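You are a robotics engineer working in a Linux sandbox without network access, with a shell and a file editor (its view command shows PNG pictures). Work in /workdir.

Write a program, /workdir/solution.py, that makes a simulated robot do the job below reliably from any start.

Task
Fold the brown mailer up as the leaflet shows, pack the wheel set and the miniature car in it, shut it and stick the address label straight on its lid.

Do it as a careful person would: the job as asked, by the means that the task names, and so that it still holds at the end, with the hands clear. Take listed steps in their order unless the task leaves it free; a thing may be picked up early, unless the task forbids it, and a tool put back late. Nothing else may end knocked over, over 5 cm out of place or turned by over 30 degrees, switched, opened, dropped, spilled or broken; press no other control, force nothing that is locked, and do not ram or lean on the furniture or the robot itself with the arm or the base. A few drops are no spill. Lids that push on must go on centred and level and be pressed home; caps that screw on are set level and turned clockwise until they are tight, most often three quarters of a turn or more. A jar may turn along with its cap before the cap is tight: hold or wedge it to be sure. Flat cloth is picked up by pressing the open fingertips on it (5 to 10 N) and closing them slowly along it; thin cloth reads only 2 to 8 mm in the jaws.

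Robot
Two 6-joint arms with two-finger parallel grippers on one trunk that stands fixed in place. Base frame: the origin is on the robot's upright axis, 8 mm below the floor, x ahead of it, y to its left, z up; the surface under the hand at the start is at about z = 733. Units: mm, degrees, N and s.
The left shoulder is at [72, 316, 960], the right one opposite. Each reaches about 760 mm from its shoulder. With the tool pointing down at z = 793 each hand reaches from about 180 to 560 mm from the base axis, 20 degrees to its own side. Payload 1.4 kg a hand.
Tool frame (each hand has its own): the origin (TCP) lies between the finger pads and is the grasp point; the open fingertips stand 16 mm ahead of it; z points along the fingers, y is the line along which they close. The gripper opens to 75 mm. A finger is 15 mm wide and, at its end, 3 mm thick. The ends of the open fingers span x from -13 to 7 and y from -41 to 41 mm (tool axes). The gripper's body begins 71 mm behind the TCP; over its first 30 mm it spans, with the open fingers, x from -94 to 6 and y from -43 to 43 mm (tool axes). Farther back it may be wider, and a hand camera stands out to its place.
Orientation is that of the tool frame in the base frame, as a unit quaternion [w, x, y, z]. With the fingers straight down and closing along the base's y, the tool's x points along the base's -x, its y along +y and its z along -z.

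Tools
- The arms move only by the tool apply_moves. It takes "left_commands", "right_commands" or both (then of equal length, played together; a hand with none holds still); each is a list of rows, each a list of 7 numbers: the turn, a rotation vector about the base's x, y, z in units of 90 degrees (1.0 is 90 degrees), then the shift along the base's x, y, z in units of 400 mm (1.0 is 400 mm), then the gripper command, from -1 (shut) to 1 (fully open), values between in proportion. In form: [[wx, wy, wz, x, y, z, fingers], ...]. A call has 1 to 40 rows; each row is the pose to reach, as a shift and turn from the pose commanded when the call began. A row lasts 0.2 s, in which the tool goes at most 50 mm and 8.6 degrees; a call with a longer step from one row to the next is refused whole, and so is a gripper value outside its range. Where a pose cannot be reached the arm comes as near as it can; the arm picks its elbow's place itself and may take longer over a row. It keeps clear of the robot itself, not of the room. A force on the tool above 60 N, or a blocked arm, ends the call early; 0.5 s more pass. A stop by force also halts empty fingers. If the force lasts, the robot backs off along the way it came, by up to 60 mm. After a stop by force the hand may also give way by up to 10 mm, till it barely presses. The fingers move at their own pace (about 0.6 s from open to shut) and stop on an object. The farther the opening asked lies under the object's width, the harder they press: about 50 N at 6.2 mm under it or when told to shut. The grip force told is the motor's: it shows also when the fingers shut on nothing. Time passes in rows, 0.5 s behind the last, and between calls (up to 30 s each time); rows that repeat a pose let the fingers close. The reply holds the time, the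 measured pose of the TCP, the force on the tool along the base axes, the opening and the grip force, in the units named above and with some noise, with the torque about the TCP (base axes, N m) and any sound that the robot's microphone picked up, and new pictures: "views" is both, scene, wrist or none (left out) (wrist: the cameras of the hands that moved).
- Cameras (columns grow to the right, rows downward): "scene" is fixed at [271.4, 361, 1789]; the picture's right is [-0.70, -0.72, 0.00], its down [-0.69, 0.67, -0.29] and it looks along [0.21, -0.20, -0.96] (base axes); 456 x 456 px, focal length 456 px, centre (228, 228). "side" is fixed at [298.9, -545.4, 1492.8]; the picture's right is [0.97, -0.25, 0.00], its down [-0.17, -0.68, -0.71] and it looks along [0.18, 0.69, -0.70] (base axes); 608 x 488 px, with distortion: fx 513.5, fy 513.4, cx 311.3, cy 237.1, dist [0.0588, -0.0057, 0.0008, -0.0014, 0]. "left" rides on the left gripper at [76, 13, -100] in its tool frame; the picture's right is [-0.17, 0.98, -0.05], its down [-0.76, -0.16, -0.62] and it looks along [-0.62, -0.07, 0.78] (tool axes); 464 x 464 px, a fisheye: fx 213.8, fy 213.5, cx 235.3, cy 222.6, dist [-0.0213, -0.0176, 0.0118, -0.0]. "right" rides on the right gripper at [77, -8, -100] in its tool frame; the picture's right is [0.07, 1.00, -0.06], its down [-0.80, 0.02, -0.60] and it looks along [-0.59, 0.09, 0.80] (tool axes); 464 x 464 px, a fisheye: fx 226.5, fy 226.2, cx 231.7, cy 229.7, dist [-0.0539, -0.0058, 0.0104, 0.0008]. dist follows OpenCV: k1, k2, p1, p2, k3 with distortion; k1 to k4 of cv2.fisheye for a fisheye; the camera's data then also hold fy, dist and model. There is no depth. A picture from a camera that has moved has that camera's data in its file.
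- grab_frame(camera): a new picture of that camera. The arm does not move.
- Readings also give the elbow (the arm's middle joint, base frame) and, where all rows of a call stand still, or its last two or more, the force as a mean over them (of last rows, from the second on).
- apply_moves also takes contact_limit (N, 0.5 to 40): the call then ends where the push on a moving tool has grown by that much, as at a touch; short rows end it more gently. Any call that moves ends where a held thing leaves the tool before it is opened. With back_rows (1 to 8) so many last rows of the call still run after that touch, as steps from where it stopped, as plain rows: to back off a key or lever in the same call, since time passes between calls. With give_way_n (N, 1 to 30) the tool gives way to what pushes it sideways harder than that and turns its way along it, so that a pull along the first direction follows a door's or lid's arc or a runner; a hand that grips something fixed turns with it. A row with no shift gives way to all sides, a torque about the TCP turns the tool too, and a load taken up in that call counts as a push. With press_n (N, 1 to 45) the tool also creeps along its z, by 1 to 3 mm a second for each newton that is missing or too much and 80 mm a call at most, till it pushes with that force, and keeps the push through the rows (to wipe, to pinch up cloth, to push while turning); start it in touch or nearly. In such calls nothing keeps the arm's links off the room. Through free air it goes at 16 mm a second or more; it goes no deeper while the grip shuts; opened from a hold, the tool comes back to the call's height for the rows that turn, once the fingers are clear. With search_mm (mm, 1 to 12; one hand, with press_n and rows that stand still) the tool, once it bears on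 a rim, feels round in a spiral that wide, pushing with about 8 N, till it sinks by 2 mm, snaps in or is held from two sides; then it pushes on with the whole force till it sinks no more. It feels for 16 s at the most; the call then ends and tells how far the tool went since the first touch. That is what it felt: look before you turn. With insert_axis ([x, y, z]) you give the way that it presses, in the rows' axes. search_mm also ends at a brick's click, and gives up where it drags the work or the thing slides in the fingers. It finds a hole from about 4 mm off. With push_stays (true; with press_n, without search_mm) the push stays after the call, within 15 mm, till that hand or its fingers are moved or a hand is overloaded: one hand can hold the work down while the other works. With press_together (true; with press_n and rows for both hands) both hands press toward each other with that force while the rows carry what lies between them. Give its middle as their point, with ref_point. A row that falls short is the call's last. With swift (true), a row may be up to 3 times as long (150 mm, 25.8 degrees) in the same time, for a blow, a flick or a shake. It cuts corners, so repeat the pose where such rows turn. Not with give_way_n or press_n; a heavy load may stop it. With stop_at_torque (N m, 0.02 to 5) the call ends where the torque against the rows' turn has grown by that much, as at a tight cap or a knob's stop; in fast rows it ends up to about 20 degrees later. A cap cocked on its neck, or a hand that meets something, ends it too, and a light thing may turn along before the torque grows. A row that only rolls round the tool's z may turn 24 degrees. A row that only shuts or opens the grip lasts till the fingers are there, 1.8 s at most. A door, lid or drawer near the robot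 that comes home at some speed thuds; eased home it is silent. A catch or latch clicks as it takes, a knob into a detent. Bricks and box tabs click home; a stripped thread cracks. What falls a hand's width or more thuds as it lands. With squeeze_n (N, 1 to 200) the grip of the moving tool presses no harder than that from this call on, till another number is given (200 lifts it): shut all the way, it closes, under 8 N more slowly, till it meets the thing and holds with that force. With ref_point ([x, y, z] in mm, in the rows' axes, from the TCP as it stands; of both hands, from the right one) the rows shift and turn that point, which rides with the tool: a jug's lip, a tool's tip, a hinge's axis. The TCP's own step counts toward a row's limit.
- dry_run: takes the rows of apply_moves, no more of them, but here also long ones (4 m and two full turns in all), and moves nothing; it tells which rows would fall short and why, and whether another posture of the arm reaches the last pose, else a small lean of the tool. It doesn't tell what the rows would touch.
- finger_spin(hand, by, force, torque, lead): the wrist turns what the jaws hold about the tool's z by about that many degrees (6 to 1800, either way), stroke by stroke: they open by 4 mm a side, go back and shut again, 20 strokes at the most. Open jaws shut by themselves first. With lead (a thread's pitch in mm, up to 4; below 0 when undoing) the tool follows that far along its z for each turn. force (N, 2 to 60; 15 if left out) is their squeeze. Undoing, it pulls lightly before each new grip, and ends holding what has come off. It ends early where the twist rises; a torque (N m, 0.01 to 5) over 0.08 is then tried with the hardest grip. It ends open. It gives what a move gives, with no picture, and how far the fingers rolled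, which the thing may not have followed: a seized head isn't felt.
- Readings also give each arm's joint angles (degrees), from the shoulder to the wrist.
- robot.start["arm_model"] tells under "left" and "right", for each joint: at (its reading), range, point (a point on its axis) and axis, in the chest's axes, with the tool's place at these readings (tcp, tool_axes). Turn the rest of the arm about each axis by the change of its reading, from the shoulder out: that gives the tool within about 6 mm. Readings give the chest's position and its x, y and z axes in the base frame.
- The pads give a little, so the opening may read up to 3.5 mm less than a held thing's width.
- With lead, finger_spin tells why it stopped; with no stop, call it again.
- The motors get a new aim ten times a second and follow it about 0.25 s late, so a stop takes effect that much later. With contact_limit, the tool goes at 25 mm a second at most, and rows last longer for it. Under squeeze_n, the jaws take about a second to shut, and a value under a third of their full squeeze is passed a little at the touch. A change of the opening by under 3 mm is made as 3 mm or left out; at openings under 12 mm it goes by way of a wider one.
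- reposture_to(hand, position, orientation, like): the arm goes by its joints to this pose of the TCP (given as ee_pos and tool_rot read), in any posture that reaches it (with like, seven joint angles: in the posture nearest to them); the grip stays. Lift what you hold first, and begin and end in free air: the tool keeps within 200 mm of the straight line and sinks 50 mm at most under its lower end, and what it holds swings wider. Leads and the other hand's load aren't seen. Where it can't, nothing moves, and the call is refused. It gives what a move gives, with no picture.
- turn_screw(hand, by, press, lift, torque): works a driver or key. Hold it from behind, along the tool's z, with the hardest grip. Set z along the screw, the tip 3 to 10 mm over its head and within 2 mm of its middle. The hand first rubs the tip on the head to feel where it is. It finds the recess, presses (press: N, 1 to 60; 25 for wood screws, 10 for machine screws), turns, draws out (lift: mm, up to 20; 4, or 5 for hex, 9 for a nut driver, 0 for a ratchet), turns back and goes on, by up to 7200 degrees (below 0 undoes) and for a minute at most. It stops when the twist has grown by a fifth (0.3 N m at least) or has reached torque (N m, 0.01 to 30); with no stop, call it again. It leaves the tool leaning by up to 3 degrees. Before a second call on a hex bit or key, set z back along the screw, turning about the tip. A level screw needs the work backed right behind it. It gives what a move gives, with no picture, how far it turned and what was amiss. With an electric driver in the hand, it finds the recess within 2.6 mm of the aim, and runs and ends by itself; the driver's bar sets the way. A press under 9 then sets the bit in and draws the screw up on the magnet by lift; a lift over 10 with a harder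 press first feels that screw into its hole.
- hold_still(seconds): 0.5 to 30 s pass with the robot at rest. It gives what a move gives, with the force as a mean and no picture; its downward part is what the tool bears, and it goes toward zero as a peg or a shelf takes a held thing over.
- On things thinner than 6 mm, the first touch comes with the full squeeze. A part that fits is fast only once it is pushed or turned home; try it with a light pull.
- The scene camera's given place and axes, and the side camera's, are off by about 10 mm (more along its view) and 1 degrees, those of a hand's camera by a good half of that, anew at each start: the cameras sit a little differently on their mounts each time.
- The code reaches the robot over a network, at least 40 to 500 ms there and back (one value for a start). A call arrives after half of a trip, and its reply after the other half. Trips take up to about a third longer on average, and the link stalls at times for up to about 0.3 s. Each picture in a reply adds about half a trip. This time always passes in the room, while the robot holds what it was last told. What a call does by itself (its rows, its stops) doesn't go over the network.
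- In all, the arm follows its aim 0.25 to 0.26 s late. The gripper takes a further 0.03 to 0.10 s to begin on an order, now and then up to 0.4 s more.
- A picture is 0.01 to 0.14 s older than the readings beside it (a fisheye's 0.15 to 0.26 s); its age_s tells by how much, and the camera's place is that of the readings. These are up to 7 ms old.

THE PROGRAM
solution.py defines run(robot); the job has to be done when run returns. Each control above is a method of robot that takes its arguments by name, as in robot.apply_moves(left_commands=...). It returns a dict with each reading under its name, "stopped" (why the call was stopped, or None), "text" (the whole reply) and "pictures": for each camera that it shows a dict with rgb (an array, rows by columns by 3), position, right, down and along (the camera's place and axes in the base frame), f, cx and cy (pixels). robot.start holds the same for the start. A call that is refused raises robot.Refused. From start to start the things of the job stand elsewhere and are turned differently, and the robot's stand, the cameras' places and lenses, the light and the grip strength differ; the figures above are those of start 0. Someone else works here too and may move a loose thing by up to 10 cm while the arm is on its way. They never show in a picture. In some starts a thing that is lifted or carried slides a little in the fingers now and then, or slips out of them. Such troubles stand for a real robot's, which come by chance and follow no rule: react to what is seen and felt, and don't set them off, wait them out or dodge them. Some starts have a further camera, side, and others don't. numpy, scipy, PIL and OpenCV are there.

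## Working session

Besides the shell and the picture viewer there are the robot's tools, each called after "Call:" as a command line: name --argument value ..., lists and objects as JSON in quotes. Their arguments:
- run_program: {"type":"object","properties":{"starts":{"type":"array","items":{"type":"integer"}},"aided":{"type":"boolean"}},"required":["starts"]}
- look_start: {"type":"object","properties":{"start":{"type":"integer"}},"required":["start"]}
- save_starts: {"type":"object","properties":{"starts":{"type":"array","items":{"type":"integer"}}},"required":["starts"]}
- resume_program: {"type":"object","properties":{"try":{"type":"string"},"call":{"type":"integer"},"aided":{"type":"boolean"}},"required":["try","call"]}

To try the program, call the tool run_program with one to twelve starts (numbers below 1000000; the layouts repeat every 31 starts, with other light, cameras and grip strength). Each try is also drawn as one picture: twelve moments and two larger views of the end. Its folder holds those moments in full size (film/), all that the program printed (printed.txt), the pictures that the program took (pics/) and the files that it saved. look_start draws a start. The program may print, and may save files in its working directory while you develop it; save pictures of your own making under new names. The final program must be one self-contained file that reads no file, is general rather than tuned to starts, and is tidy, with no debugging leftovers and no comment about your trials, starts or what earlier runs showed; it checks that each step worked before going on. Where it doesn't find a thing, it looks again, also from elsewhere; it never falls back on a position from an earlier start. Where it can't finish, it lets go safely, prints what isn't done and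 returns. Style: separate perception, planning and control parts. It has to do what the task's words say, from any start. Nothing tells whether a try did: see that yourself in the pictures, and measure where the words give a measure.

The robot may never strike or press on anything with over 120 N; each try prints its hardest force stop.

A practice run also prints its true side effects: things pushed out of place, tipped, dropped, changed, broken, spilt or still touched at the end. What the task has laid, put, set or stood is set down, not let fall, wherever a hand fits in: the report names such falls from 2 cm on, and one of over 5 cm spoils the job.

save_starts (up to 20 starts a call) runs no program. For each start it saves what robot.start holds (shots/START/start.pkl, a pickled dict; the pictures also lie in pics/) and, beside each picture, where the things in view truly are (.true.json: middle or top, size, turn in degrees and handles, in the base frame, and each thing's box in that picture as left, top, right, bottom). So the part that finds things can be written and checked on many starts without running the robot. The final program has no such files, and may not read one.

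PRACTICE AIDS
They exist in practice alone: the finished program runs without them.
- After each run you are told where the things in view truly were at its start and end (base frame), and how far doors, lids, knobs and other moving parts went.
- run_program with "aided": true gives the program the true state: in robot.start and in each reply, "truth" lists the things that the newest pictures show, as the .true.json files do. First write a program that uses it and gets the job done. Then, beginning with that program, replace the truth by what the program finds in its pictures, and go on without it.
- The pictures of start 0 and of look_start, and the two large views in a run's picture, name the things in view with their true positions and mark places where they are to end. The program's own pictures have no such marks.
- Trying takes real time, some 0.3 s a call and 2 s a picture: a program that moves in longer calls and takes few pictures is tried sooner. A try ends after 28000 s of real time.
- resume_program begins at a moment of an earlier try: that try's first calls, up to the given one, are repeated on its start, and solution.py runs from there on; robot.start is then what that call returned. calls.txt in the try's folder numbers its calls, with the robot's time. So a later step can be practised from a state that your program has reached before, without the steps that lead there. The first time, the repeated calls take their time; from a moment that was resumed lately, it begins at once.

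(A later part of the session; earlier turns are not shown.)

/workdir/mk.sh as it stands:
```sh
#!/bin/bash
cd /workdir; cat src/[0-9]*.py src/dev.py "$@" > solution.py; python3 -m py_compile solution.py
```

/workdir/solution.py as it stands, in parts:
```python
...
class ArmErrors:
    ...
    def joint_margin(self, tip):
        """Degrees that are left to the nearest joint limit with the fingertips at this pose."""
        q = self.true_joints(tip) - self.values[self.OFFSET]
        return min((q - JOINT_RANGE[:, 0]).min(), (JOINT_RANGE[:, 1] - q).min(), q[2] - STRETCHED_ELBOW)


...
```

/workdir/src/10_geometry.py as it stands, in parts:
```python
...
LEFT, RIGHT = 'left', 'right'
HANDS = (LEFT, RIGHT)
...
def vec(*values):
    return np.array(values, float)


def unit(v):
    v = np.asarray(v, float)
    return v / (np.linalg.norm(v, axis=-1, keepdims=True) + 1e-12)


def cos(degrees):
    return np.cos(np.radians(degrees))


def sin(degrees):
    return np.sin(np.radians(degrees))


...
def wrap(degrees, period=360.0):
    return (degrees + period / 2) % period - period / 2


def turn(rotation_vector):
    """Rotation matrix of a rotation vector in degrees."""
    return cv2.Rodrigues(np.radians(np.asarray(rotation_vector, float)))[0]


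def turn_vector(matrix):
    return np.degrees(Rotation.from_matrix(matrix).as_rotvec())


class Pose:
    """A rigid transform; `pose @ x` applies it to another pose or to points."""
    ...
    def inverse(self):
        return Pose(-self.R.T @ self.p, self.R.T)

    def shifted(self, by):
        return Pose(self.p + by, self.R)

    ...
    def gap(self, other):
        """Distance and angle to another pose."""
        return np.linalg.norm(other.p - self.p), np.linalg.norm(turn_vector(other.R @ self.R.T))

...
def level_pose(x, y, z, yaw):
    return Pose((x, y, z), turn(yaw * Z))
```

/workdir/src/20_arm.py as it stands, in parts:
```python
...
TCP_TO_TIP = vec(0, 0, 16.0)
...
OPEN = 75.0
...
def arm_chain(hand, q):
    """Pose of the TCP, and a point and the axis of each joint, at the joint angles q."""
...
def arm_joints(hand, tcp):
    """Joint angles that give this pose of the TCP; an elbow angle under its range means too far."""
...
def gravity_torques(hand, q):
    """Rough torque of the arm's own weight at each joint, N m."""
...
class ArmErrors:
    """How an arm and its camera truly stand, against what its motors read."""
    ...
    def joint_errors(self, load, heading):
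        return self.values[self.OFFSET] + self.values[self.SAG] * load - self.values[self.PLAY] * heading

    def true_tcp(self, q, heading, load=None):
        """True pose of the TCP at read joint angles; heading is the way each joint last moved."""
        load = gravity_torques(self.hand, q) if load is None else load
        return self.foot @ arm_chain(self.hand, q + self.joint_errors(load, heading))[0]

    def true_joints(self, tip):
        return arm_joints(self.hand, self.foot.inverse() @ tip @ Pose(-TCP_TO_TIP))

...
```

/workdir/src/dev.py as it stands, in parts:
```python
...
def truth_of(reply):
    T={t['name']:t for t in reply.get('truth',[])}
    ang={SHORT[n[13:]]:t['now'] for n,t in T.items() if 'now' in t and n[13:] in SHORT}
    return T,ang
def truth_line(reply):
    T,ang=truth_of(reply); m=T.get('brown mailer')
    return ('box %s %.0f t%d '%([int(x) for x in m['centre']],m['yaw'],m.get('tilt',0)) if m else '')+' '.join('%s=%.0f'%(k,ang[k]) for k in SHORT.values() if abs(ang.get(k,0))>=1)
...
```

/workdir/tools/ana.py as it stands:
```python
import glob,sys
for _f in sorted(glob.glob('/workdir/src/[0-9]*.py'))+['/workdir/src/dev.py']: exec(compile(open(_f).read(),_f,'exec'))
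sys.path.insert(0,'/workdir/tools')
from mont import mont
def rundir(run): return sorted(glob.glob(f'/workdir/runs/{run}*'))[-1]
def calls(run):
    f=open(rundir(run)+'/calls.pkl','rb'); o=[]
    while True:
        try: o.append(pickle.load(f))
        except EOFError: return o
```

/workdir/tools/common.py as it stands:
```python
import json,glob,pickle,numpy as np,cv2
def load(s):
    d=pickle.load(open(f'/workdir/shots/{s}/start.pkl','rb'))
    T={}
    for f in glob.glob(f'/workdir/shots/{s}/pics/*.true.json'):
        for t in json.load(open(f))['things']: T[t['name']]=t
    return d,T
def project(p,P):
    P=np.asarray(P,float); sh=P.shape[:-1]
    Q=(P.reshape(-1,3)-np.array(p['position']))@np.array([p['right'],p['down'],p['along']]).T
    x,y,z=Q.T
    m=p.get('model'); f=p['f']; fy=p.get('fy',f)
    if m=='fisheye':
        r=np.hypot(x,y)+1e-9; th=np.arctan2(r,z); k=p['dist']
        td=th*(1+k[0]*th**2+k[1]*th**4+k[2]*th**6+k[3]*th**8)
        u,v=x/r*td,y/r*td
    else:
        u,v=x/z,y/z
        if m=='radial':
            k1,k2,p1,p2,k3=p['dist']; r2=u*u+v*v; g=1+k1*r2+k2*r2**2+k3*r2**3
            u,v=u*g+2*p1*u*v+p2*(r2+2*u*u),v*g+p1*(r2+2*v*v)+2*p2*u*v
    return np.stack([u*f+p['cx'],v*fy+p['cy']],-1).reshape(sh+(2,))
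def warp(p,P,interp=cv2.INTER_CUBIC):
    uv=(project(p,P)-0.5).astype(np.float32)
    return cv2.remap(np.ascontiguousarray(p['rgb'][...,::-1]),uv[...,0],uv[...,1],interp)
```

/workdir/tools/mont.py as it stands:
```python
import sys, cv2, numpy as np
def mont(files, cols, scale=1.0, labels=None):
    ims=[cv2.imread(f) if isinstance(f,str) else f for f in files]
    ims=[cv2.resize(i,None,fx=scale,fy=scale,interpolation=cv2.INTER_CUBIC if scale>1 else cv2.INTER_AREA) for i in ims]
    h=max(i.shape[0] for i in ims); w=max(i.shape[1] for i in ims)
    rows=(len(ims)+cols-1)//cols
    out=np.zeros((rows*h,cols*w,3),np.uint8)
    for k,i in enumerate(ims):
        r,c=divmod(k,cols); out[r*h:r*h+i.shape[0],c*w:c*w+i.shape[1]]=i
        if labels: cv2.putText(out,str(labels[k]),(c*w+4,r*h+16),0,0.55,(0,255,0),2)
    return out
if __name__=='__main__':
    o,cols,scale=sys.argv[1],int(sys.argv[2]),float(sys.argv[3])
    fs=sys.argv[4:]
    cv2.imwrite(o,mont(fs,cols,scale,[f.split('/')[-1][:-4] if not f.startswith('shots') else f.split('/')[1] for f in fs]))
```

```bash
cd /workdir; cat > src/60_control.py <<'E'

# =====================================================================================================
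# Control
# =====================================================================================================

ROW_TIME, MAX_ROWS = 0.2, 40
FAST, BRISK, SLOW, CREEP = 200.0, 100.0, 45.0, 20.0
JOINT_STIFFNESS = np.radians([75, 65, 75, 12, 11, 10])


class Step:
    """A waypoint: pose of the fingertips, opening (None keeps it) and the force that they are to exert."""

    def __init__(self, pose, grip=None, push=(0, 0, 0)):
        self.pose, self.grip, self.push = pose, grip, np.array(push, float)

    def toward(self, other, share):
        return Step(self.pose.toward(other.pose, share), self.grip + share * (other.grip - self.grip),
                    self.push + share * (other.push - self.push))


class Hand:
    """One arm: what it was told and what it reads. Poses are those of the point between the fingertips."""

    def __init__(self, name, reply):
        self.name = name
        self.errors = ArmErrors(name)
        self.friction = vec(0.17, 0.32, 0.35, 0.3, 0.28, 0.22) * 0.7
        self.heading = np.zeros(6)
        self.read(reply)
        self.step = Step(self.tip, min(self.width, OPEN))
        self.command = self.reading

    def read(self, reply):
        w, x, y, z = reply[self.name + '_tool_rot']
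        self.reading = Pose(reply[self.name + '_ee_pos'], Rotation.from_quat([x, y, z, w]).as_matrix())
        self.q = arm_joints(self.name, self.reading)
        self.width = reply[self.name + '_grip_width']
        self.force = np.array(reply[self.name + '_contact_force'])

    def take_reading_as_aim(self):
        self.command = self.reading
        self.step = Step(self.tip, self.step.grip)

    @property
    def aim(self):
        return self.step.pose

    @property
    def tip(self):
        return self.errors.true_tcp(self.q, self.heading) @ Pose(TCP_TO_TIP)

    def row_to(self, step, origin):
        """The row for a step: each joint is led by its friction and by the torque that the push needs."""
        q = self.errors.true_joints(step.pose)
        self.heading = np.clip(self.heading + (q - self.errors.true_joints(self.aim)) / 0.4, -1, 1)
        _, points, axes = arm_chain(self.name, q)
        torque = np.cross(axes, step.pose.p - points) @ step.push / 1000
        q = q - self.errors.joint_errors(gravity_torques(self.name, q), self.heading)
        self.step = step
        self.command = arm_chain(self.name, q + self.friction * self.heading + torque / JOINT_STIFFNESS)[0]
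        row = np.r_[turn_vector(self.command.R @ origin.R.T) / 90, (self.command.p - origin.p) / 400,
                    np.clip(2 * step.grip / OPEN - 1, -1, 1)]
        return row.tolist()


class Arms:
    """Plays fingertip paths on one or both arms."""

    def __init__(self, robot):
        self.robot = robot
        self.hands = {name: Hand(name, robot.start) for name in HANDS}

    def __getitem__(self, name):
        return self.hands[name]

    def move(self, paths, speed=BRISK, rest=0, **options):
        """paths: for each hand a list of steps or poses; the lists are played in step."""
        rows = self.sample(paths, speed, rest)
        views = options.pop('views', None)
        for first in range(0, len(rows), MAX_ROWS):
            if views and first + MAX_ROWS >= len(rows):
                options['views'] = views
            reply = self.play(rows[first:first + MAX_ROWS], options)
            if reply['stopped']:
                break
        return reply

    def sample(self, paths, speed, rest):
        now = {name: self[name].step for name in paths}
        rows = []
        for index in range(max(map(len, paths.values()))):
            goal, count = dict(now), 1
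            for name, path in paths.items():
                if index < len(path):
                    step = path[index] if isinstance(path[index], Step) else Step(path[index])
                    goal[name] = Step(step.pose, now[name].grip if step.grip is None else step.grip, step.push)
                distance, angle = now[name].pose.gap(goal[name].pose)
                count = max(count, distance / (speed * ROW_TIME), angle / min(7.0, speed * ROW_TIME * 0.6),
                            np.linalg.norm(goal[name].push - now[name].push) / 5)
            count = int(np.ceil(count - 1e-6))
            rows += [{name: now[name].toward(goal[name], k / count) for name in paths} for k in range(1, count + 1)]
            now = goal
        return rows + rows[-1:] * rest

    def play(self, rows, options):
        commands = {}
        for name in rows[0]:
            origin = self[name].command
            commands[name + '_commands'] = [self[name].row_to(row[name], origin) for row in rows]
        reply = self.robot.apply_moves(**commands, **options)
        for hand in self.hands.values():
            hand.read(reply)
        if reply['stopped']:
            for name in rows[0]:
                self[name].take_reading_as_aim()
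        return reply

E
cat >> src/dev.py <<'E'
def offline(arms,run):
    cal=pickle.load(open('/workdir/cal_off.pkl','rb'))
    for h in HANDS:
        x=cal[(run,h)]; arms[h].errors=ArmErrors(h,np.r_[x[:6]+x[18:24]*[0,1,1,0,0,0],x[12:18],-x[24:30],x[30:33],x[42:44],x[6:12]]); arms[h].take_reading_as_aim()
def tool(p,x_dir,lean=(0,0,0)):
    x=unit(x_dir); return Pose(p,turn(lean)@np.array([x,np.cross(-Z,x),-Z]).T)
def true_box(reply):
    T,_=truth_of(reply); m=T['brown mailer']; a=[0];b=[m['centre'][0]+1j*m['centre'][1]]
    for k,v in {'back wall':53.5j,'front wall':-53.5j,'left outer wall':-88.3,'right outer wall':88.3}.items():
        t=T.get('brown mailer '+k)
        if t: a.append(v); b.append(t['pivot'][0]+1j*t['pivot'][1])
    a=np.array(a);b=np.array(b); yaw=m['yaw']
    if len(a)>2: yaw+=np.clip(wrap(np.degrees(np.angle(((b-b.mean())*np.conj(a-a.mean())).sum()))-yaw),-.5,.5)*.7
    c=(b-a*np.exp(1j*np.radians(yaw))).mean()
    return level_pose(c.real,c.imag,(m['centre'][2]+sum(m['foot_top_z']))/3,yaw)
E
cat > exp/e4.py <<'E'
@harness
def run(robot):
    arms=Arms(robot); offline(arms,'004_start18')
    box=true_box(robot.last); zt=box.p[2]-1.5; print(box.p)
    def show(tag,h): 
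        b=true_box(robot.last); print('#%d'%robot.n,tag,'tip',b.inverse()@arms[h].tip.p,'err',b.R.T@(arms[h].tip.p-arms[h].aim.p),'F',-b.R.T@arms[h].force,'w',arms[h].width,truth_line(robot.last))
    t=tool(vec(440,330,zt),(-1,1,0))
    arms.move({LEFT:[Step(t.shifted(60*Z),0),t.shifted(5*Z)]},FAST)
    for F in [(0,0,-10),(0,0,-25),(8,0,-25),(-8,0,-25),(0,8,-25),(0,-8,-25),(0,0,-25),(0,0,-10)]:
        arms.move({LEFT:[Step(t,0,box.R@F)]},SLOW,rest=5); show(str(F),LEFT)
    arms.move({LEFT:[t,t.shifted(50*Z)]})
    hold=box@tool((40,0,2.5),(-1,-1,0),(0,15,0))
    arms.move({RIGHT:[Step(hold.shifted(40*Z),0)]},FAST); arms.move({RIGHT:[hold,Step(hold,0,-25*Z)]},SLOW,rest=2); show('hold',RIGHT)
    robot.grab_frame(camera='scene')
    for lean,grip,N in [(5,0,4),(5,0,7),(35,50,4),(35,50,7)]:
        box=true_box(robot.last); box.p[2]=zt+1.5; print('--- lean',lean,'grip',grip,'N',N)
        def T(u,w,fu=0,fw=0): 
            t=tool((u,0,w),(0,-1,0),(0,-lean,0)); y=t.R[:,1]*np.sign(t.R[0,1])
            return Step(box@t.shifted(y*grip/2),grip,box.R@(fu,0,fw))
        arms.move({LEFT:[T(-240,30)]}); arms.move({LEFT:[T(-230,0),T(-230,-1,0,-2),T(-222,-1,2,-2),T(-222,-1,N,-1)]},SLOW); show('down',LEFT)
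        for w in (4,12,25):
            u=-88-np.sqrt(134**2-w*w)
            arms.move({LEFT:[T(u,w,N,1-N*w/134)]},SLOW); show('lift',LEFT)
        arms.move({LEFT:[T(-240,25)]},SLOW); show('released',LEFT)
        if truth_of(robot.last)[1]['lO']>3: break
E
./mk.sh exp/e4.py; cat > o.sh <<'E'
#!/bin/bash
cd /workdir; n=$(ls -d runs/* | tail -1 | cut -c1-8); for d in ${n}*; do echo "== $d"; cat $d/out.txt; done
E
chmod +x o.sh
```

```text
(no output)
```

Call:
run_program --starts '[18]' --aided true

```text
start 18: the program ran to its end; ended at 71 s after 37 calls; force stops 0; side effects: swap box is still touched; picture: runs/006_start18/film.png
truly, at the start (base frame, mm): brown mailer middle [426.0, 41.0, 731.0], turned -85.0 degrees; wheel set middle [647.0, 199.0, 738.0], turned -141.0 degrees; brown mailer inside top [430.0, 41.0, 733.0], turned -85.0 degrees; miniature car middle [641.0, 394.0, 740.0], turned 3.0 degrees; address label middle [585.0, -258.0, 805.0], turned -67.0 degrees; brown mailer right front ear middle [352.0, -74.0, 731.0], turned to -0.0 degrees (shut 90.0, open 0.0); brown mailer left front ear middle [334.0, 142.0, 731.0], turned to -0.0 degrees (shut 90.0, open 0.0); brown mailer left wall top middle [414.0, 195.0, 731.0], turned to 0.0 degrees (shut 90.0, open 0.0); brown mailer left outer wall middle [417.0, 160.0, 731.0], turned to -0.0 degrees (shut 90.0, open 0.0); brown mailer left inner wall middle [411.0, 229.0, 731.0], turned to 0.0 degrees (shut 90.0, open 0.0); brown mailer front wall middle [342.0, 34.0, 731.0], turned to -0.0 degrees (shut 90.0, open 0.0); brown mailer right outer wall middle [436.0, -79.0, 731.0], turned to -0.0 degrees (shut 90.0, open 0.0); brown mailer right wall top middle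 [439.0, -114.0, 731.0], turned to 0.0 degrees (shut 90.0, open 0.0); brown mailer right inner wall middle [442.0, -148.0, 731.0], turned to 0.0 degrees (shut 90.0, open 0.0); brown mailer left back ear middle [501.0, 156.0, 731.0], turned to 0.0 degrees (shut 90.0, open 0.0); brown mailer right back ear middle [519.0, -61.0, 731.0], turned to 0.0 degrees (shut 90.0, open 0.0)
truly, at the end (base frame, mm): brown mailer middle [427.0, 40.0, 731.0], turned -85.0 degrees; wheel set middle [647.0, 199.0, 738.0], turned -141.0 degrees; brown mailer inside top [431.0, 40.0, 733.0], turned -85.0 degrees; miniature car middle [641.0, 394.0, 740.0], turned 3.0 degrees; address label middle [585.0, -258.0, 805.0], turned -67.0 degrees; brown mailer left inner wall middle [411.0, 229.0, 732.0], turned to 0.2 degrees (shut 90.0, open 0.0); brown mailer right outer wall middle [437.0, -79.0, 732.0], turned to 0.0 degrees (shut 90.0, open 0.0); brown mailer left wall top middle [414.0, 194.0, 732.0], turned to 0.0 degrees (shut 90.0, open 0.0); brown mailer front wall middle [342.0, 33.0, 732.0], turned to 0.0 degrees (shut 90.0, open 0.0); brown mailer back wall middle [512.0, 47.0, 732.0], turned to 0.0 degrees (shut 90.0, open 0.0); brown mailer right front ear middle [352.0, -75.0, 732.0], turned to 0.0 degrees (shut 90.0, open 0.0); brown mailer right back ear middle [519.0, -61.0, 732.0], turned to 0.0 degrees (shut 90.0, open 0.0); brown mailer right wall top middle [439.0, -114.0, 732.0], turned to -0.0 degrees (shut 90.0, open 0.0); brown mailer left outer wall middle [417.0, 160.0, 732.0], turned to 0.0 degrees (shut 90.0, open 0.0); brown mailer right inner wall middle [442.0, -148.0, 732.0], turned to -0.0 degrees (shut 90.0, open 0.0); brown mailer left back ear middle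 [501.0, 155.0, 732.0], turned to 0.0 degrees (shut 90.0, open 0.0)
truly, parts that move: brown mailer right front ear turns from 90 (shut) to 0 (open) degrees: -0 at the start, -0 to -0 on the way, 0 at the end; brown mailer left front ear turns from 90 (shut) to 0 (open) degrees: -0 at the start, -0 to -0 on the way, 0 at the end; brown mailer left wall top turns from 90 (shut) to 0 (open) degrees: 0 at the start, 0 to 8.3 on the way, 0 at the end; brown mailer left outer wall turns from 90 (shut) to 0 (open) degrees: -0 at the start, -0 to 6 on the way, 0 at the end; brown mailer left inner wall turns from 90 (shut) to 0 (open) degrees: 0 at the start, 0 to 8 on the way, 0.2 at the end; brown mailer front wall turns from 90 (shut) to 0 (open) degrees: -0 at the start, -0 to -0 on the way, 0 at the end; brown mailer right outer wall turns from 90 (shut) to 0 (open) degrees: -0 at the start, -0 to -0 on the way, 0 at the end; brown mailer right wall top turns from 90 (shut) to 0 (open) degrees: 0 at the start, 0 to 0 on the way, -0 at the end
```

```bash
cd /workdir; ./o.sh
```

```text
== runs/006_start18
[426.3  41.1 731.3]
#2 (0, 0, -10) tip [-285.   34.   -4.] err [ 1.7 -4.1 -2.5] F [  0.2  -0.3 -11.1] w 0.0 box [426, 41, 731] -85 t0 
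#3 (0, 0, -25) tip [-284.3   32.1   -5.8] err [ 2.4 -6.  -4.3] F [  0.    1.3 -29.4] w 0.0 box [426, 41, 731] -85 t0 
#4 (8, 0, -25) tip [-280.2   33.3   -5.8] err [ 6.5 -4.8 -4.3] F [  7.5   1.2 -27.8] w 0.0 box [426, 41, 731] -85 t0 
#5 (-8, 0, -25) tip [-288.2   30.1   -6.1] err [-1.6 -8.  -4.6] F [ -7.8   0.1 -27.9] w 0.0 box [426, 41, 731] -85 t0 
#6 (0, 8, -25) tip [-285.    35.8   -5.2] err [ 1.7 -2.3 -3.7] F [ -1.2   7.5 -27. ] w 0.0 box [426, 41, 731] -85 t0 
#7 (0, -8, -25) tip [-284.4   24.5   -9.9] err [  2.3 -13.6  -8.4] F [ -0.7  -7.2 -28.9] w 0.0 box [426, 41, 731] -85 t0 
#8 (0, 0, -25) tip [-284.4   31.9   -5.9] err [ 2.3 -6.2 -4.4] F [ -0.4   0.3 -29. ] w 0.0 box [426, 41, 731] -85 t0 
#9 (0, 0, -10) tip [-285.4   34.1   -4. ] err [ 1.2 -4.  -2.5] F [ -1.4  -1.5 -12.2] w 0.0 box [426, 41, 731] -85 t0 
#12 hold tip [47.1 -6.1 -6.9] err [ 7.2 -6.3 -9.4] F [ -2.1   2.3 -29. ] w 0.0 box [426, 41, 731] -85 t0 
--- lean 5 grip 0 N 4
#15 down tip [-220.3    0.3   -1.6] err [ 1.7 -0.1 -0.6] F [ 4.8 -1.3 -1.4] w 0.0 box [426, 41, 731] -85 t0 
#16 lift tip [-220.3    0.     4.5] err [ 1.7 -0.4  0.5] F [ 2.6 -0.8  0.6] w 0.0 box [426, 41, 731] -85 t0 lO=1 lT=1 lI=1
#17 lift tip [-219.4    0.3   13. ] err [ 2.  -0.1  1. ] F [4.7 0.6 1.4] w 0.0 box [426, 41, 731] -85 t0 lO=4 lT=2 lI=2
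#18 lift tip [-217.4    0.5   25.2] err [2.3 0.1 0.2] F [ 3.6  1.6 -0.3] w 0.0 box [426, 41, 731] -85 t0 lO=6 lT=6 lI=6
#19 released tip [-239.    -0.8   24.8] err [ 1.1 -1.2 -0.2] F [-0.5  2.7 -0.8] w 0.0 box [426, 41, 731] -85 t0 
--- lean 5 grip 0 N 7
#21 down tip [-219.6   -0.4   -1.7] err [ 2.6 -0.6 -0.7] F [ 7.9  0.5 -0.1] w 0.0 box [427, 41, 731] -85 t0 
#22 lift tip [-219.3   -0.3    5.5] err [ 2.9 -0.5  1.5] F [ 5.3 -3.   2.6] w 0.0 box [427, 41, 731] -85 t0 lT=2 lI=2
#23 lift tip [-218.7   -0.2   12.4] err [ 2.9 -0.4  0.4] F [5.  0.5 0.4] w 0.0 box [427, 41, 731] -85 t0 lO=3 lT=3 lI=3
#24 lift tip [-215.9   -0.1   25.4] err [ 4.  -0.3  0.4] F [ 6.6  0.6 -0.4] w 0.0 box [427, 41, 731] -85 t0 lO=4 lT=8 lI=8
#25 released tip [-239.5   -1.2   24.2] err [ 0.7 -1.4 -0.8] F [-1.2  1.4  0.5] w 0.0 box [427, 41, 731] -85 t0 
--- lean 35 grip 50 N 4
#27 down tip [-198.4   -0.6   14.4] err [ 3.7 -0.6  1.1] F [ 4.7 -1.4 -1.9] w 50.4 box [427, 40, 731] -85 t0 
#28 lift tip [-198.6   -1.1   19.8] err [ 3.5 -1.1  1.5] F [ 2.9 -3.2  2. ] w 50.8 box [427, 40, 731] -85 t0 lO=1
#29 lift tip [-198.    -1.4   27.4] err [ 3.6 -1.5  1. ] F [ 3.2 -1.7  1.6] w 50.4 box [427, 40, 731] -85 t0 lO=3 lT=2 lI=2
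#30 lift tip [-186.6   -3.5   42.6] err [13.2 -3.5  3.3] F [ 0.7 -2.5  1.3] w 50.4 box [427, 40, 731] -85 t0 
#31 released tip [-218.7    0.7   41.4] err [1.4 1.5 2.1] F [-0.3  2.3 -0.5] w 50.4 box [427, 40, 731] -85 t0 
--- lean 35 grip 50 N 7
#33 down tip [-197.5   -0.5   15. ] err [ 4.  -1.2  1.7] F [ 5.1  1.1 -0.7] w 50.8 box [427, 40, 731] -85 t0 
#34 lift tip [-197.5   -0.4   20.2] err [ 4.  -1.2  1.9] F [ 7.7 -0.8  0.3] w 50.8 box [427, 40, 731] -85 t0 lO=2
#35 lift tip [-196.8   -0.9   27.1] err [ 4.1 -1.7  0.8] F [5.5 0.4 0.3] w 50.8 box [427, 40, 731] -85 t0 lO=2 lT=3 lI=3
#36 lift tip [-194.7   -0.7   39.5] err [ 4.4 -1.5  0.1] F [5.6 0.8 0.2] w 50.8 box [427, 40, 731] -85 t0 lO=4 lT=7 lI=7
#37 released tip [-219.4    2.3   40.8] err [0.1 1.4 1.5] F [-0.7  2.  -0.1] w 50.4 box [427, 40, 731] -85 t0 
```

```bash
cd /workdir; python3 - <<'E'
s=open('src/60_control.py').read()
s=s.replace("""        self.heading = np.zeros(6)
        self.read""","""        self.heading, self.torque = np.zeros(6), np.zeros(6)
        self.read""")
s=s.replace("""        return self.errors.true_tcp(self.q, self.heading) @ Pose(TCP_TO_TIP)""","""        load = gravity_torques(self.name, self.q) - self.torque
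        return self.errors.true_tcp(self.q, self.heading, load) @ Pose(TCP_TO_TIP)""")
s=s.replace("""        torque = np.cross(axes, step.pose.p - points) @ step.push / 1000
        q = q - self.errors.joint_errors(gravity_torques(self.name, q), self.heading)""","""        self.torque = np.cross(axes, step.pose.p - points) @ step.push / 1000
        q = q - self.errors.joint_errors(gravity_torques(self.name, q) - self.torque, self.heading)""")
s=s.replace("+ torque / JOINT","+ self.torque / JOINT").replace("[75, 65, 75, 12, 11, 10]","[78, 75, 78, 11, 10.5, 10]")
open('src/60_control.py','w').write(s)
E
cat > exp/e5.py <<'E'
@harness
def run(robot):
    arms=Arms(robot); offline(arms,'004_start18')
    box=true_box(robot.last); box.p[2]=731
    def show(tag,h=LEFT): 
        b=true_box(robot.last); print('#%d'%robot.n,tag,'tip',b.inverse()@arms[h].tip.p,'err',b.R.T@(arms[h].tip.p-arms[h].aim.p),'F',-b.R.T@arms[h].force,truth_line(robot.last))
    hold=box@tool((40,10,2.5),(-1,-1,0),(0,15,0))
    arms.move({RIGHT:[Step(hold.shifted(40*Z),0)]},FAST); arms.move({RIGHT:[hold,Step(hold,0,-20*Z)]},SLOW,rest=2); show('hold',RIGHT)
    def fold(o,e,L,xdir,series,lean=10):
        o=vec(*o);e=vec(*e)
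        def T(r,w,fr=0,fw=0): return Step(box@tool(o+e*r+w*Z,xdir,np.cross(Z,e)*lean),0,box.R@(e*fr+fw*Z))
        N=4
        arms.move({LEFT:[arms[LEFT].aim.shifted(40*Z),T(L+15,70)]},FAST,views='both'); arms.move({LEFT:[T(L+10,0),T(L+10,-1,0,-2),T(L+2,-1,-2,-2),T(L+2,-1,-N,-1)]},SLOW); show('down')
        for a0,a1 in ((0,20),(20,45)):
            arms.move({LEFT:[T(L*cos(a)+2.5,L*sin(a)-1,-N*cos(a),1-N*sin(a)*.7) for a in np.linspace(a0,a1,4)[1:]]},SLOW); show('lift')
        arms.move({LEFT:[T(L+10,L*.6),T(L+10,3)]},SLOW); show('released')
        for a,w in series:
            r=w*cos(a)/sin(a)+4/sin(a)
            arms.move({LEFT:[T(L+10,0),T(L*.7,0),T(L*.5,w),T(r,w)]},SLOW,rest=3); show('folded')
            arms.move({LEFT:[T(L+10,w)]},SLOW); show('released')
            if a in (90,150):
                for s in (5,30): robot.hold_still(seconds=s); print('wait',s,truth_line(robot.last))
    fold((-85,-82,0),(-1,0,0),50,(0,-1,0),[(70,30),(90,30),(120,25),(150,15)])
    fold((-40,-53.5,0),(0,-1,0),63,(-1,0,0),[(90,40),(115,35)])
E
./mk.sh exp/e5.py
```

```text
(no output)
```

Call:
run_program --starts '[18]' --aided true

```text
start 18: the program ran to its end; ended at 184 s after 30 calls; force stops 0; side effects: swap box is still touched; picture: runs/007_start18/film.png
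truly, at the start (base frame, mm): brown mailer middle [426.0, 41.0, 731.0], turned -85.0 degrees; wheel set middle [647.0, 199.0, 738.0], turned -141.0 degrees; brown mailer inside top [430.0, 41.0, 733.0], turned -85.0 degrees; miniature car middle [641.0, 394.0, 740.0], turned 3.0 degrees; address label middle [585.0, -258.0, 805.0], turned -67.0 degrees; brown mailer right front ear middle [352.0, -74.0, 731.0], turned to -0.0 degrees (shut 90.0, open 0.0); brown mailer left front ear middle [334.0, 142.0, 731.0], turned to -0.0 degrees (shut 90.0, open 0.0); brown mailer left wall top middle [414.0, 195.0, 731.0], turned to 0.0 degrees (shut 90.0, open 0.0); brown mailer left outer wall middle [417.0, 160.0, 731.0], turned to -0.0 degrees (shut 90.0, open 0.0); brown mailer left inner wall middle [411.0, 229.0, 731.0], turned to 0.0 degrees (shut 90.0, open 0.0); brown mailer front wall middle [342.0, 34.0, 731.0], turned to -0.0 degrees (shut 90.0, open 0.0); brown mailer right outer wall middle [436.0, -79.0, 731.0], turned to -0.0 degrees (shut 90.0, open 0.0); brown mailer right wall top middle [439.0, -114.0, 731.0], turned to 0.0 degrees (shut 90.0, open 0.0); brown mailer right inner wall middle [442.0, -148.0, 731.0], turned to 0.0 degrees (shut 90.0, open 0.0); brown mailer left back ear middle [501.0, 156.0, 731.0], turned to 0.0 degrees (shut 90.0, open 0.0); brown mailer right back ear middle [519.0, -61.0, 731.0], turned to 0.0 degrees (shut 90.0, open 0.0)
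truly, at the end (base frame, mm): brown mailer middle [434.0, 42.0, 731.0], turned -89.0 degrees; wheel set middle [652.0, 202.0, 738.0], turned -140.0 degrees; brown mailer inside top [438.0, 42.0, 733.0], turned -89.0 degrees; miniature car middle [641.0, 394.0, 740.0], turned 3.0 degrees; address label middle [585.0, -258.0, 805.0], turned -67.0 degrees; brown mailer right outer wall middle [437.0, -78.0, 732.0], turned to 0.0 degrees (shut 90.0, open 0.0); brown mailer front wall middle [350.0, 40.0, 732.0], turned to 0.3 degrees (shut 90.0, open 0.0); brown mailer left front ear middle [349.0, 136.0, 752.0], turned to 61.9 degrees (shut 90.0, open 0.0); brown mailer back wall middle [520.0, 44.0, 731.0], turned to 0.0 degrees (shut 90.0, open 0.0); brown mailer right back ear middle [521.0, -65.0, 732.0], turned to 0.0 degrees (shut 90.0, open 0.0); brown mailer right wall top middle [438.0, -113.0, 732.0], turned to -0.0 degrees (shut 90.0, open 0.0); brown mailer right front ear middle [353.0, -68.0, 732.0], turned to 0.0 degrees (shut 90.0, open 0.0); brown mailer right inner wall middle [439.0, -147.0, 732.0], turned to -0.0 degrees (shut 90.0, open 0.0); brown mailer lid middle [603.0, 46.0, 731.0], turned to -0.0 degrees (shut 90.0, open 0.0); brown mailer left outer wall middle [432.0, 162.0, 732.0], turned to 0.0 degrees (shut 90.0, open 0.0); brown mailer right lid wing middle [605.0, -54.0, 732.0], turned to 0.0 degrees (shut 90.0, open 0.0)
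truly, parts that move: brown mailer right front ear turns from 90 (shut) to 0 (open) degrees: -0 at the start, -0 to -0 on the way, 0 at the end; brown mailer left front ear turns from 90 (shut) to 0 (open) degrees: -0 at the start, -0 to 119.4 on the way, 61.9 at the end; brown mailer left wall top turns from 90 (shut) to 0 (open) degrees: 0 at the start, 0 to 0 on the way, -0 at the end; brown mailer left outer wall turns from 90 (shut) to 0 (open) degrees: -0 at the start, -0 to -0 on the way, 0 at the end; brown mailer left inner wall turns from 90 (shut) to 0 (open) degrees: 0 at the start, 0 to 0 on the way, 0 at the end; brown mailer front wall turns from 90 (shut) to 0 (open) degrees: -0 at the start, -0 to 1.2 on the way, 0.3 at the end; brown mailer right outer wall turns from 90 (shut) to 0 (open) degrees: -0 at the start, -0 to -0 on the way, 0 at the end; brown mailer right wall top turns from 90 (shut) to 0 (open) degrees: 0 at the start, 0 to 0 on the way, -0 at the end
```

```bash
cd /workdir; ./o.sh
```

```text
== runs/007_start18
#2 hold tip [44.  11.9  5.4] err [4.4 1.9 3.2] F [  0.8   0.6 -22.5] box [426, 41, 731] -85 t0 
#4 down tip [-136.   -81.8   -1.9] err [ 1.5  0.3 -0.6] F [4.7 1.2 0.4] box [427, 41, 731] -85 t0 
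#5 lift tip [-133.6  -81.6   15.5] err [ 1.5  0.3 -0.3] F [3.3 1.5 0.1] box [426, 41, 731] -85 t0 lfe=20
#6 lift tip [-123.7  -81.5   33.1] err [ 0.   0.4 -0.9] F [ 3.2 -2.2  0.2] box [426, 40, 731] -85 t0 lfe=44
#7 released tip [-146.1  -81.7    2.7] err [-0.2  0.2  0. ] F [ 0.3 -0.1  0. ] box [426, 40, 731] -85 t0 lfe=18
#8 folded tip [-113.9  -82.1   28.1] err [-12.7  -0.2  -1.6] F [ 2.9 -0.4 -1.3] box [426, 40, 731] -85 t0 lfe=58
#9 released tip [-146.3  -82.2   28.5] err [-0.3 -0.3 -1.2] F [ 0.  -0.7  0.5] box [426, 40, 731] -85 t0 lfe=28
#10 folded tip [-95.5 -82.4  30. ] err [-5.5 -0.5  0.3] F [ 1.8  1.2 -0.4] box [426, 40, 731] -85 t0 lfe=82
#11 released tip [-146.4  -81.8   28.3] err [-0.4  0.1 -1.3] F [-0.3 -1.4  0.7] box [426, 40, 731] -85 t0 lfe=41
wait 5 box [426, 40, 731] -85 t0 lfe=41
wait 30 box [426, 40, 731] -85 t0 lfe=41
#14 folded tip [-83.7 -82.9  25.5] err [-7.5 -1.   0.8] F [ 2.3 -0.6 -0.2] box [426, 40, 731] -85 t0 lfe=99
#15 released tip [-146.1  -83.2   23.2] err [-0.2 -1.3 -1.4] F [-0.2 -1.5  0.9] box [426, 40, 731] -85 t0 lfe=52
#16 folded tip [-80.1 -82.3  14.3] err [-12.1  -0.4  -0.3] F [ 3.3  0.7 -1.1] box [426, 40, 731] -85 t0 lfe=119
#17 released tip [-146.6  -82.    13. ] err [-0.7 -0.1 -1.6] F [-0.6  0.8  0.2] box [426, 40, 731] -85 t0 lfe=62
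wait 5 box [426, 40, 731] -85 t0 lfe=62
wait 30 box [426, 40, 731] -85 t0 lfe=62
#21 down tip [ -41.9 -117.8   -1.9] err [-2.5  2.7 -0.6] F [ 2.1  4.3 -0.4] box [428, 41, 731] -86 t0 F=1 lfe=62
#22 lift tip [ -34.8 -104.4   22.4] err [ 3.8 14.2  2.2] F [-1.2  1.2  1.9] box [429, 41, 731] -86 t0 lfe=62
#23 lift tip [-35.1 -89.8  45.7] err [ 3.7 14.2  2.5] F [1.9 0.6 0. ] box [429, 41, 731] -86 t0 lfe=62
#24 released tip [ -39.7 -129.8    3.9] err [-1.2  0.2  1.2] F [ 1.4 -1.3 -0.8] box [429, 41, 731] -86 t0 lfe=62
#25 folded tip [-44.  -89.5  34.5] err [ -7.2 -24.   -5.2] F [1.9 6.3 0.5] box [432, 42, 731] -88 t0 lfe=62
#26 released tip [ -34.1 -134.    38.8] err [-0.6  0.3 -0.8] F [-0.8 -2.2  0.5] box [432, 42, 731] -88 t0 lfe=62
wait 5 box [432, 42, 731] -88 t0 lfe=62
wait 30 box [433, 42, 731] -88 t0 lfe=62
#29 folded tip [-43.8 -78.5  33.2] err [ -7.1 -26.5  -1.5] F [ 2.4  8.4 -0.4] box [434, 42, 731] -89 t0 lfe=62
#30 released tip [ -31.8 -137.2   32.8] err [-0.7 -0.5 -1.8] F [-0.  -2.3  0.4] box [434, 42, 731] -89 t0 lfe=62
```

```bash
cd /workdir
cat > exp/e6.py <<'E'
@harness
def run(robot):
    arms=Arms(robot); box=true_box(robot.last); offline(arms,'004_start18' if box.p[2]>725 else '004_start8')
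    def show(tag,h=LEFT): 
        b=true_box(robot.last); print('#%d'%robot.n,tag,'tip',b.inverse()@arms[h].tip.p,'err',b.R.T@(arms[h].tip.p-arms[h].aim.p),'F',-b.R.T@arms[h].force,'w',arms[h].width,truth_line(robot.last))
    def mv(paths,*a,**k):
        for h,P in paths.items():
            m=min(arms[h].errors.joint_margin(getattr(s,'pose',s)) for s in P)
            if m<2: print('MARGIN',h,m)
        return arms.move(paths,*a,**k)
    def hold(p,xd,lean,F=30):
        b=true_box(robot.last); t=b@tool(p,xd,lean)
        mv({RIGHT:[arms[RIGHT].aim,arms[RIGHT].aim.shifted(30*Z)]},SLOW)
        mv({RIGHT:[Step(t.shifted(30*Z),0)]},FAST); mv({RIGHT:[t,Step(t,0,-F*Z)]},SLOW,rest=2); show('hold',RIGHT)
    def fold(o,e,L,xdir,top,lean=15,klen=57,side=(0,0,0),first=55):
        box=true_box(robot.last); o=vec(*o);e=vec(*e); N=4
        def T(r,w,fr=0,fw=0): 
            t=tool(o+e*r+w*Z,xdir,side); return Step(box@Pose(t.p,turn(np.cross(Z,e)*lean)@t.R),0,box.R@(e*fr+fw*Z))
        def F(a,r): return klen*0.0175*min(a,.42*a+7)/r
        mv({LEFT:[arms[LEFT].aim.shifted(60*Z),T(L+15,70)]},FAST,views='both'); mv({LEFT:[T(L+8,0),T(L+8,-1,0,-1.5),T(L+2,-1,-2,-1.5),T(L+2,-1,-N,-1)]},SLOW); show('down')
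        mv({LEFT:[T(L*cos(a)+2.5,L*sin(a)-1,-N*cos(a)-F(a,L)*sin(a),F(a,L)*cos(a)-N*sin(a)*.7) for a in np.linspace(0,first,7)[1:]]},SLOW); show('lift')
        mv({LEFT:[T(L*cos(25)+6,L*sin(25)),T(L+10,L*.3),T(L+4,2)]},SLOW); show('released')
        if not top: return T
        d=16; P=[]
        for a in np.arange(30,90-lean,10): P.append(T(L*cos(a)+4-d*sin(lean),L*sin(a)-d*cos(lean),-F(a,L)*sin(a)-1,F(a,L)*cos(a)))
        r=L-d
        for a in np.arange(95-lean,top+1,10): P.append(T(r*cos(a)+4*sin(a),r*sin(a)-3*cos(a),-F(a,r)*sin(a),F(a,r)*cos(a)))
        mv({LEFT:P},SLOW); show('swept')
        mv({LEFT:[T(-r,5,0,-8)]},SLOW,rest=2); show('pressed')
        mv({LEFT:[T(r*cos(a)+4*sin(a),r*sin(a)-3*cos(a)) for a in np.arange(170,50,-15)]},SLOW); show('released')
        return T
    hold((40,-20,2.5),(-1,-1,0),(0,20,0))
    T=fold((-85,-82,0),(-1,0,0),50,(0,-1,0),170)
    mv({LEFT:[T(30,75),T(-30,75),T(-25,35)]+[T(35*cos(a)-4*sin(a),35*sin(a)+3*cos(a)) for a in np.arange(100,44,-14)]},SLOW); show('back')
    mv({LEFT:[T(35*cos(a)-4*sin(a),35*sin(a)+3*cos(a)) for a in np.arange(60,131,14)]},SLOW); show('released')
    mv({LEFT:[T(35*cos(a)-4*sin(a),35*sin(a)+3*cos(a)) for a in np.arange(100,0,-14)]+[T(35,2,0,-8)]},SLOW); show('back flat')
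    mv({LEFT:[T(35*cos(a)-4*sin(a),35*sin(a)+3*cos(a)) for a in np.arange(10,131,15)]},SLOW); show('released')
    hold((40,140,2.5),(-1,-1,0),(20,20,0))
    fold((-77,176,0),(-1,0,0),54,(0,-1,0),0,klen=92,side=(15,0,0),first=60)
    hold((72,-35,3.5),(0,-1,0),(0,40,0))
    box=true_box(robot.last)
    def W(beta,phi,depth,grip,gamma=0):
        lid=Pose((0,53.5,0),turn(beta*X)); wing=lid@Pose((-77,123,0),turn(phi*Y))
        z=vec(cos(gamma),-sin(gamma),0); x=vec(-sin(gamma),-cos(gamma),0)
        return Step(box@wing@Pose((-54+depth,0,0),np.array([x,np.cross(z,x),z]).T),grip)
    for b,p in ((0,32),(30,25),(60,15),(90,5),(120,0),(140,0)): print(b,arms[LEFT].errors.true_joints(W(b,p,22,0).pose))
    mv({LEFT:[W(0,35,-25,22)]},BRISK); mv({LEFT:[W(0,32,22,18),W(0,32,22,0)]},SLOW,rest=2,views='both'); show('pinch')
    for b,p in ((20,28),(40,22),(60,15),(75,10)):
        mv({LEFT:[W(b-10,p+3,22,0),W(b,p,22,0)]},SLOW); show('swing')
    for p in (0,-15,-30,0):
        mv({LEFT:[W(75,p,22,0)]},SLOW); show('wing %d'%p)
    robot.grab_frame(camera='side')
    mv({LEFT:[W(60,10,22,0),W(40,15,22,0),W(40,15,22,25),W(40,15,-25,25)]},SLOW,views='both'); show('released')
E
./mk.sh exp/e6.py
```

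```text
(no output)
```

Call:
run_program --starts '[8]' --aided true

```text
start 8: the program ran to its end; ended at 68 s after 31 calls; force stops 0; side effects: swap box is still touched; picture: runs/008_start8/film.png
truly, at the start (base frame, mm): brown mailer middle [442.0, -12.0, 719.0], turned -100.0 degrees; wheel set middle [705.0, 207.0, 727.0], turned -59.0 degrees; brown mailer inside top [446.0, -13.0, 721.0], turned -100.0 degrees; miniature car middle [430.0, 376.0, 728.0], turned 141.0 degrees; address label middle [439.0, -373.0, 793.0], turned -86.0 degrees; brown mailer left front ear middle [378.0, 109.0, 719.0], turned to -0.0 degrees (shut 90.0, open 0.0); brown mailer right front ear middle [341.0, -105.0, 719.0], turned to -0.0 degrees (shut 90.0, open 0.0); brown mailer left inner wall middle [474.0, 174.0, 719.0], turned to 0.0 degrees (shut 90.0, open 0.0); brown mailer left wall top middle [469.0, 140.0, 719.0], turned to 0.0 degrees (shut 90.0, open 0.0); brown mailer left outer wall middle [463.0, 106.0, 719.0], turned to -0.0 degrees (shut 90.0, open 0.0); brown mailer right wall top middle [416.0, -165.0, 719.0], turned to 0.0 degrees (shut 90.0, open 0.0); brown mailer right outer wall middle [422.0, -131.0, 719.0], turned to -0.0 degrees (shut 90.0, open 0.0); brown mailer right inner wall middle [410.0, -199.0, 719.0], turned to 0.0 degrees (shut 90.0, open 0.0); brown mailer front wall middle [359.0, 2.0, 719.0], turned to 0.0 degrees (shut 90.0, open 0.0); brown mailer right back ear middle [506.0, -134.0, 719.0], turned to 0.0 degrees (shut 90.0, open 0.0); brown mailer left back ear middle [543.0, 80.0, 719.0], turned to 0.0 degrees (shut 90.0, open 0.0)
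truly, at the end (base frame, mm): brown mailer middle [442.0, -12.0, 719.0], turned -100.0 degrees; wheel set middle [705.0, 207.0, 727.0], turned -59.0 degrees; brown mailer inside top [446.0, -13.0, 721.0], turned -100.0 degrees; miniature car middle [430.0, 376.0, 728.0], turned 141.0 degrees; address label middle [439.0, -373.0, 793.0], turned -86.0 degrees; brown mailer right front ear middle [342.0, -105.0, 720.0], turned to 0.0 degrees (shut 90.0, open 0.0); brown mailer right outer wall middle [422.0, -131.0, 720.0], turned to 0.0 degrees (shut 90.0, open 0.0); brown mailer right wall top middle [416.0, -165.0, 720.0], turned to -0.0 degrees (shut 90.0, open 0.0); brown mailer front wall middle [359.0, 2.0, 720.0], turned to 0.0 degrees (shut 90.0, open 0.0); brown mailer right inner wall middle [410.0, -199.0, 720.0], turned to -0.0 degrees (shut 90.0, open 0.0); brown mailer right back ear middle [506.0, -133.0, 720.0], turned to 0.1 degrees (shut 90.0, open 0.0); brown mailer back wall middle [526.0, -27.0, 719.0], turned to -0.0 degrees (shut 90.0, open 0.0); brown mailer left wall top middle [469.0, 140.0, 720.0], turned to -0.0 degrees (shut 90.0, open 0.0); brown mailer left outer wall middle [463.0, 106.0, 720.0], turned to -0.0 degrees (shut 90.0, open 0.0); brown mailer left inner wall middle [475.0, 174.0, 720.0], turned to -0.0 degrees (shut 90.0, open 0.0); brown mailer left front ear middle [378.0, 109.0, 720.0], turned to -0.0 degrees (shut 90.0, open 0.0)
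truly, parts that move: brown mailer left front ear turns from 90 (shut) to 0 (open) degrees: -0 at the start, -0 to -0 on the way, -0 at the end; brown mailer right front ear turns from 90 (shut) to 0 (open) degrees: -0 at the start, -0 to -0 on the way, 0 at the end; brown mailer left inner wall turns from 90 (shut) to 0 (open) degrees: 0 at the start, 0 to 0 on the way, -0 at the end; brown mailer left wall top turns from 90 (shut) to 0 (open) degrees: 0 at the start, 0 to 0 on the way, -0 at the end; brown mailer left outer wall turns from 90 (shut) to 0 (open) degrees: -0 at the start, -0 to -0 on the way, -0 at the end; brown mailer right wall top turns from 90 (shut) to 0 (open) degrees: 0 at the start, 0 to 0 on the way, -0 at the end; brown mailer right outer wall turns from 90 (shut) to 0 (open) degrees: -0 at the start, -0 to -0 on the way, 0 at the end; brown mailer right inner wall turns from 90 (shut) to 0 (open) degrees: 0 at the start, 0 to 0 on the way, -0 at the end
```

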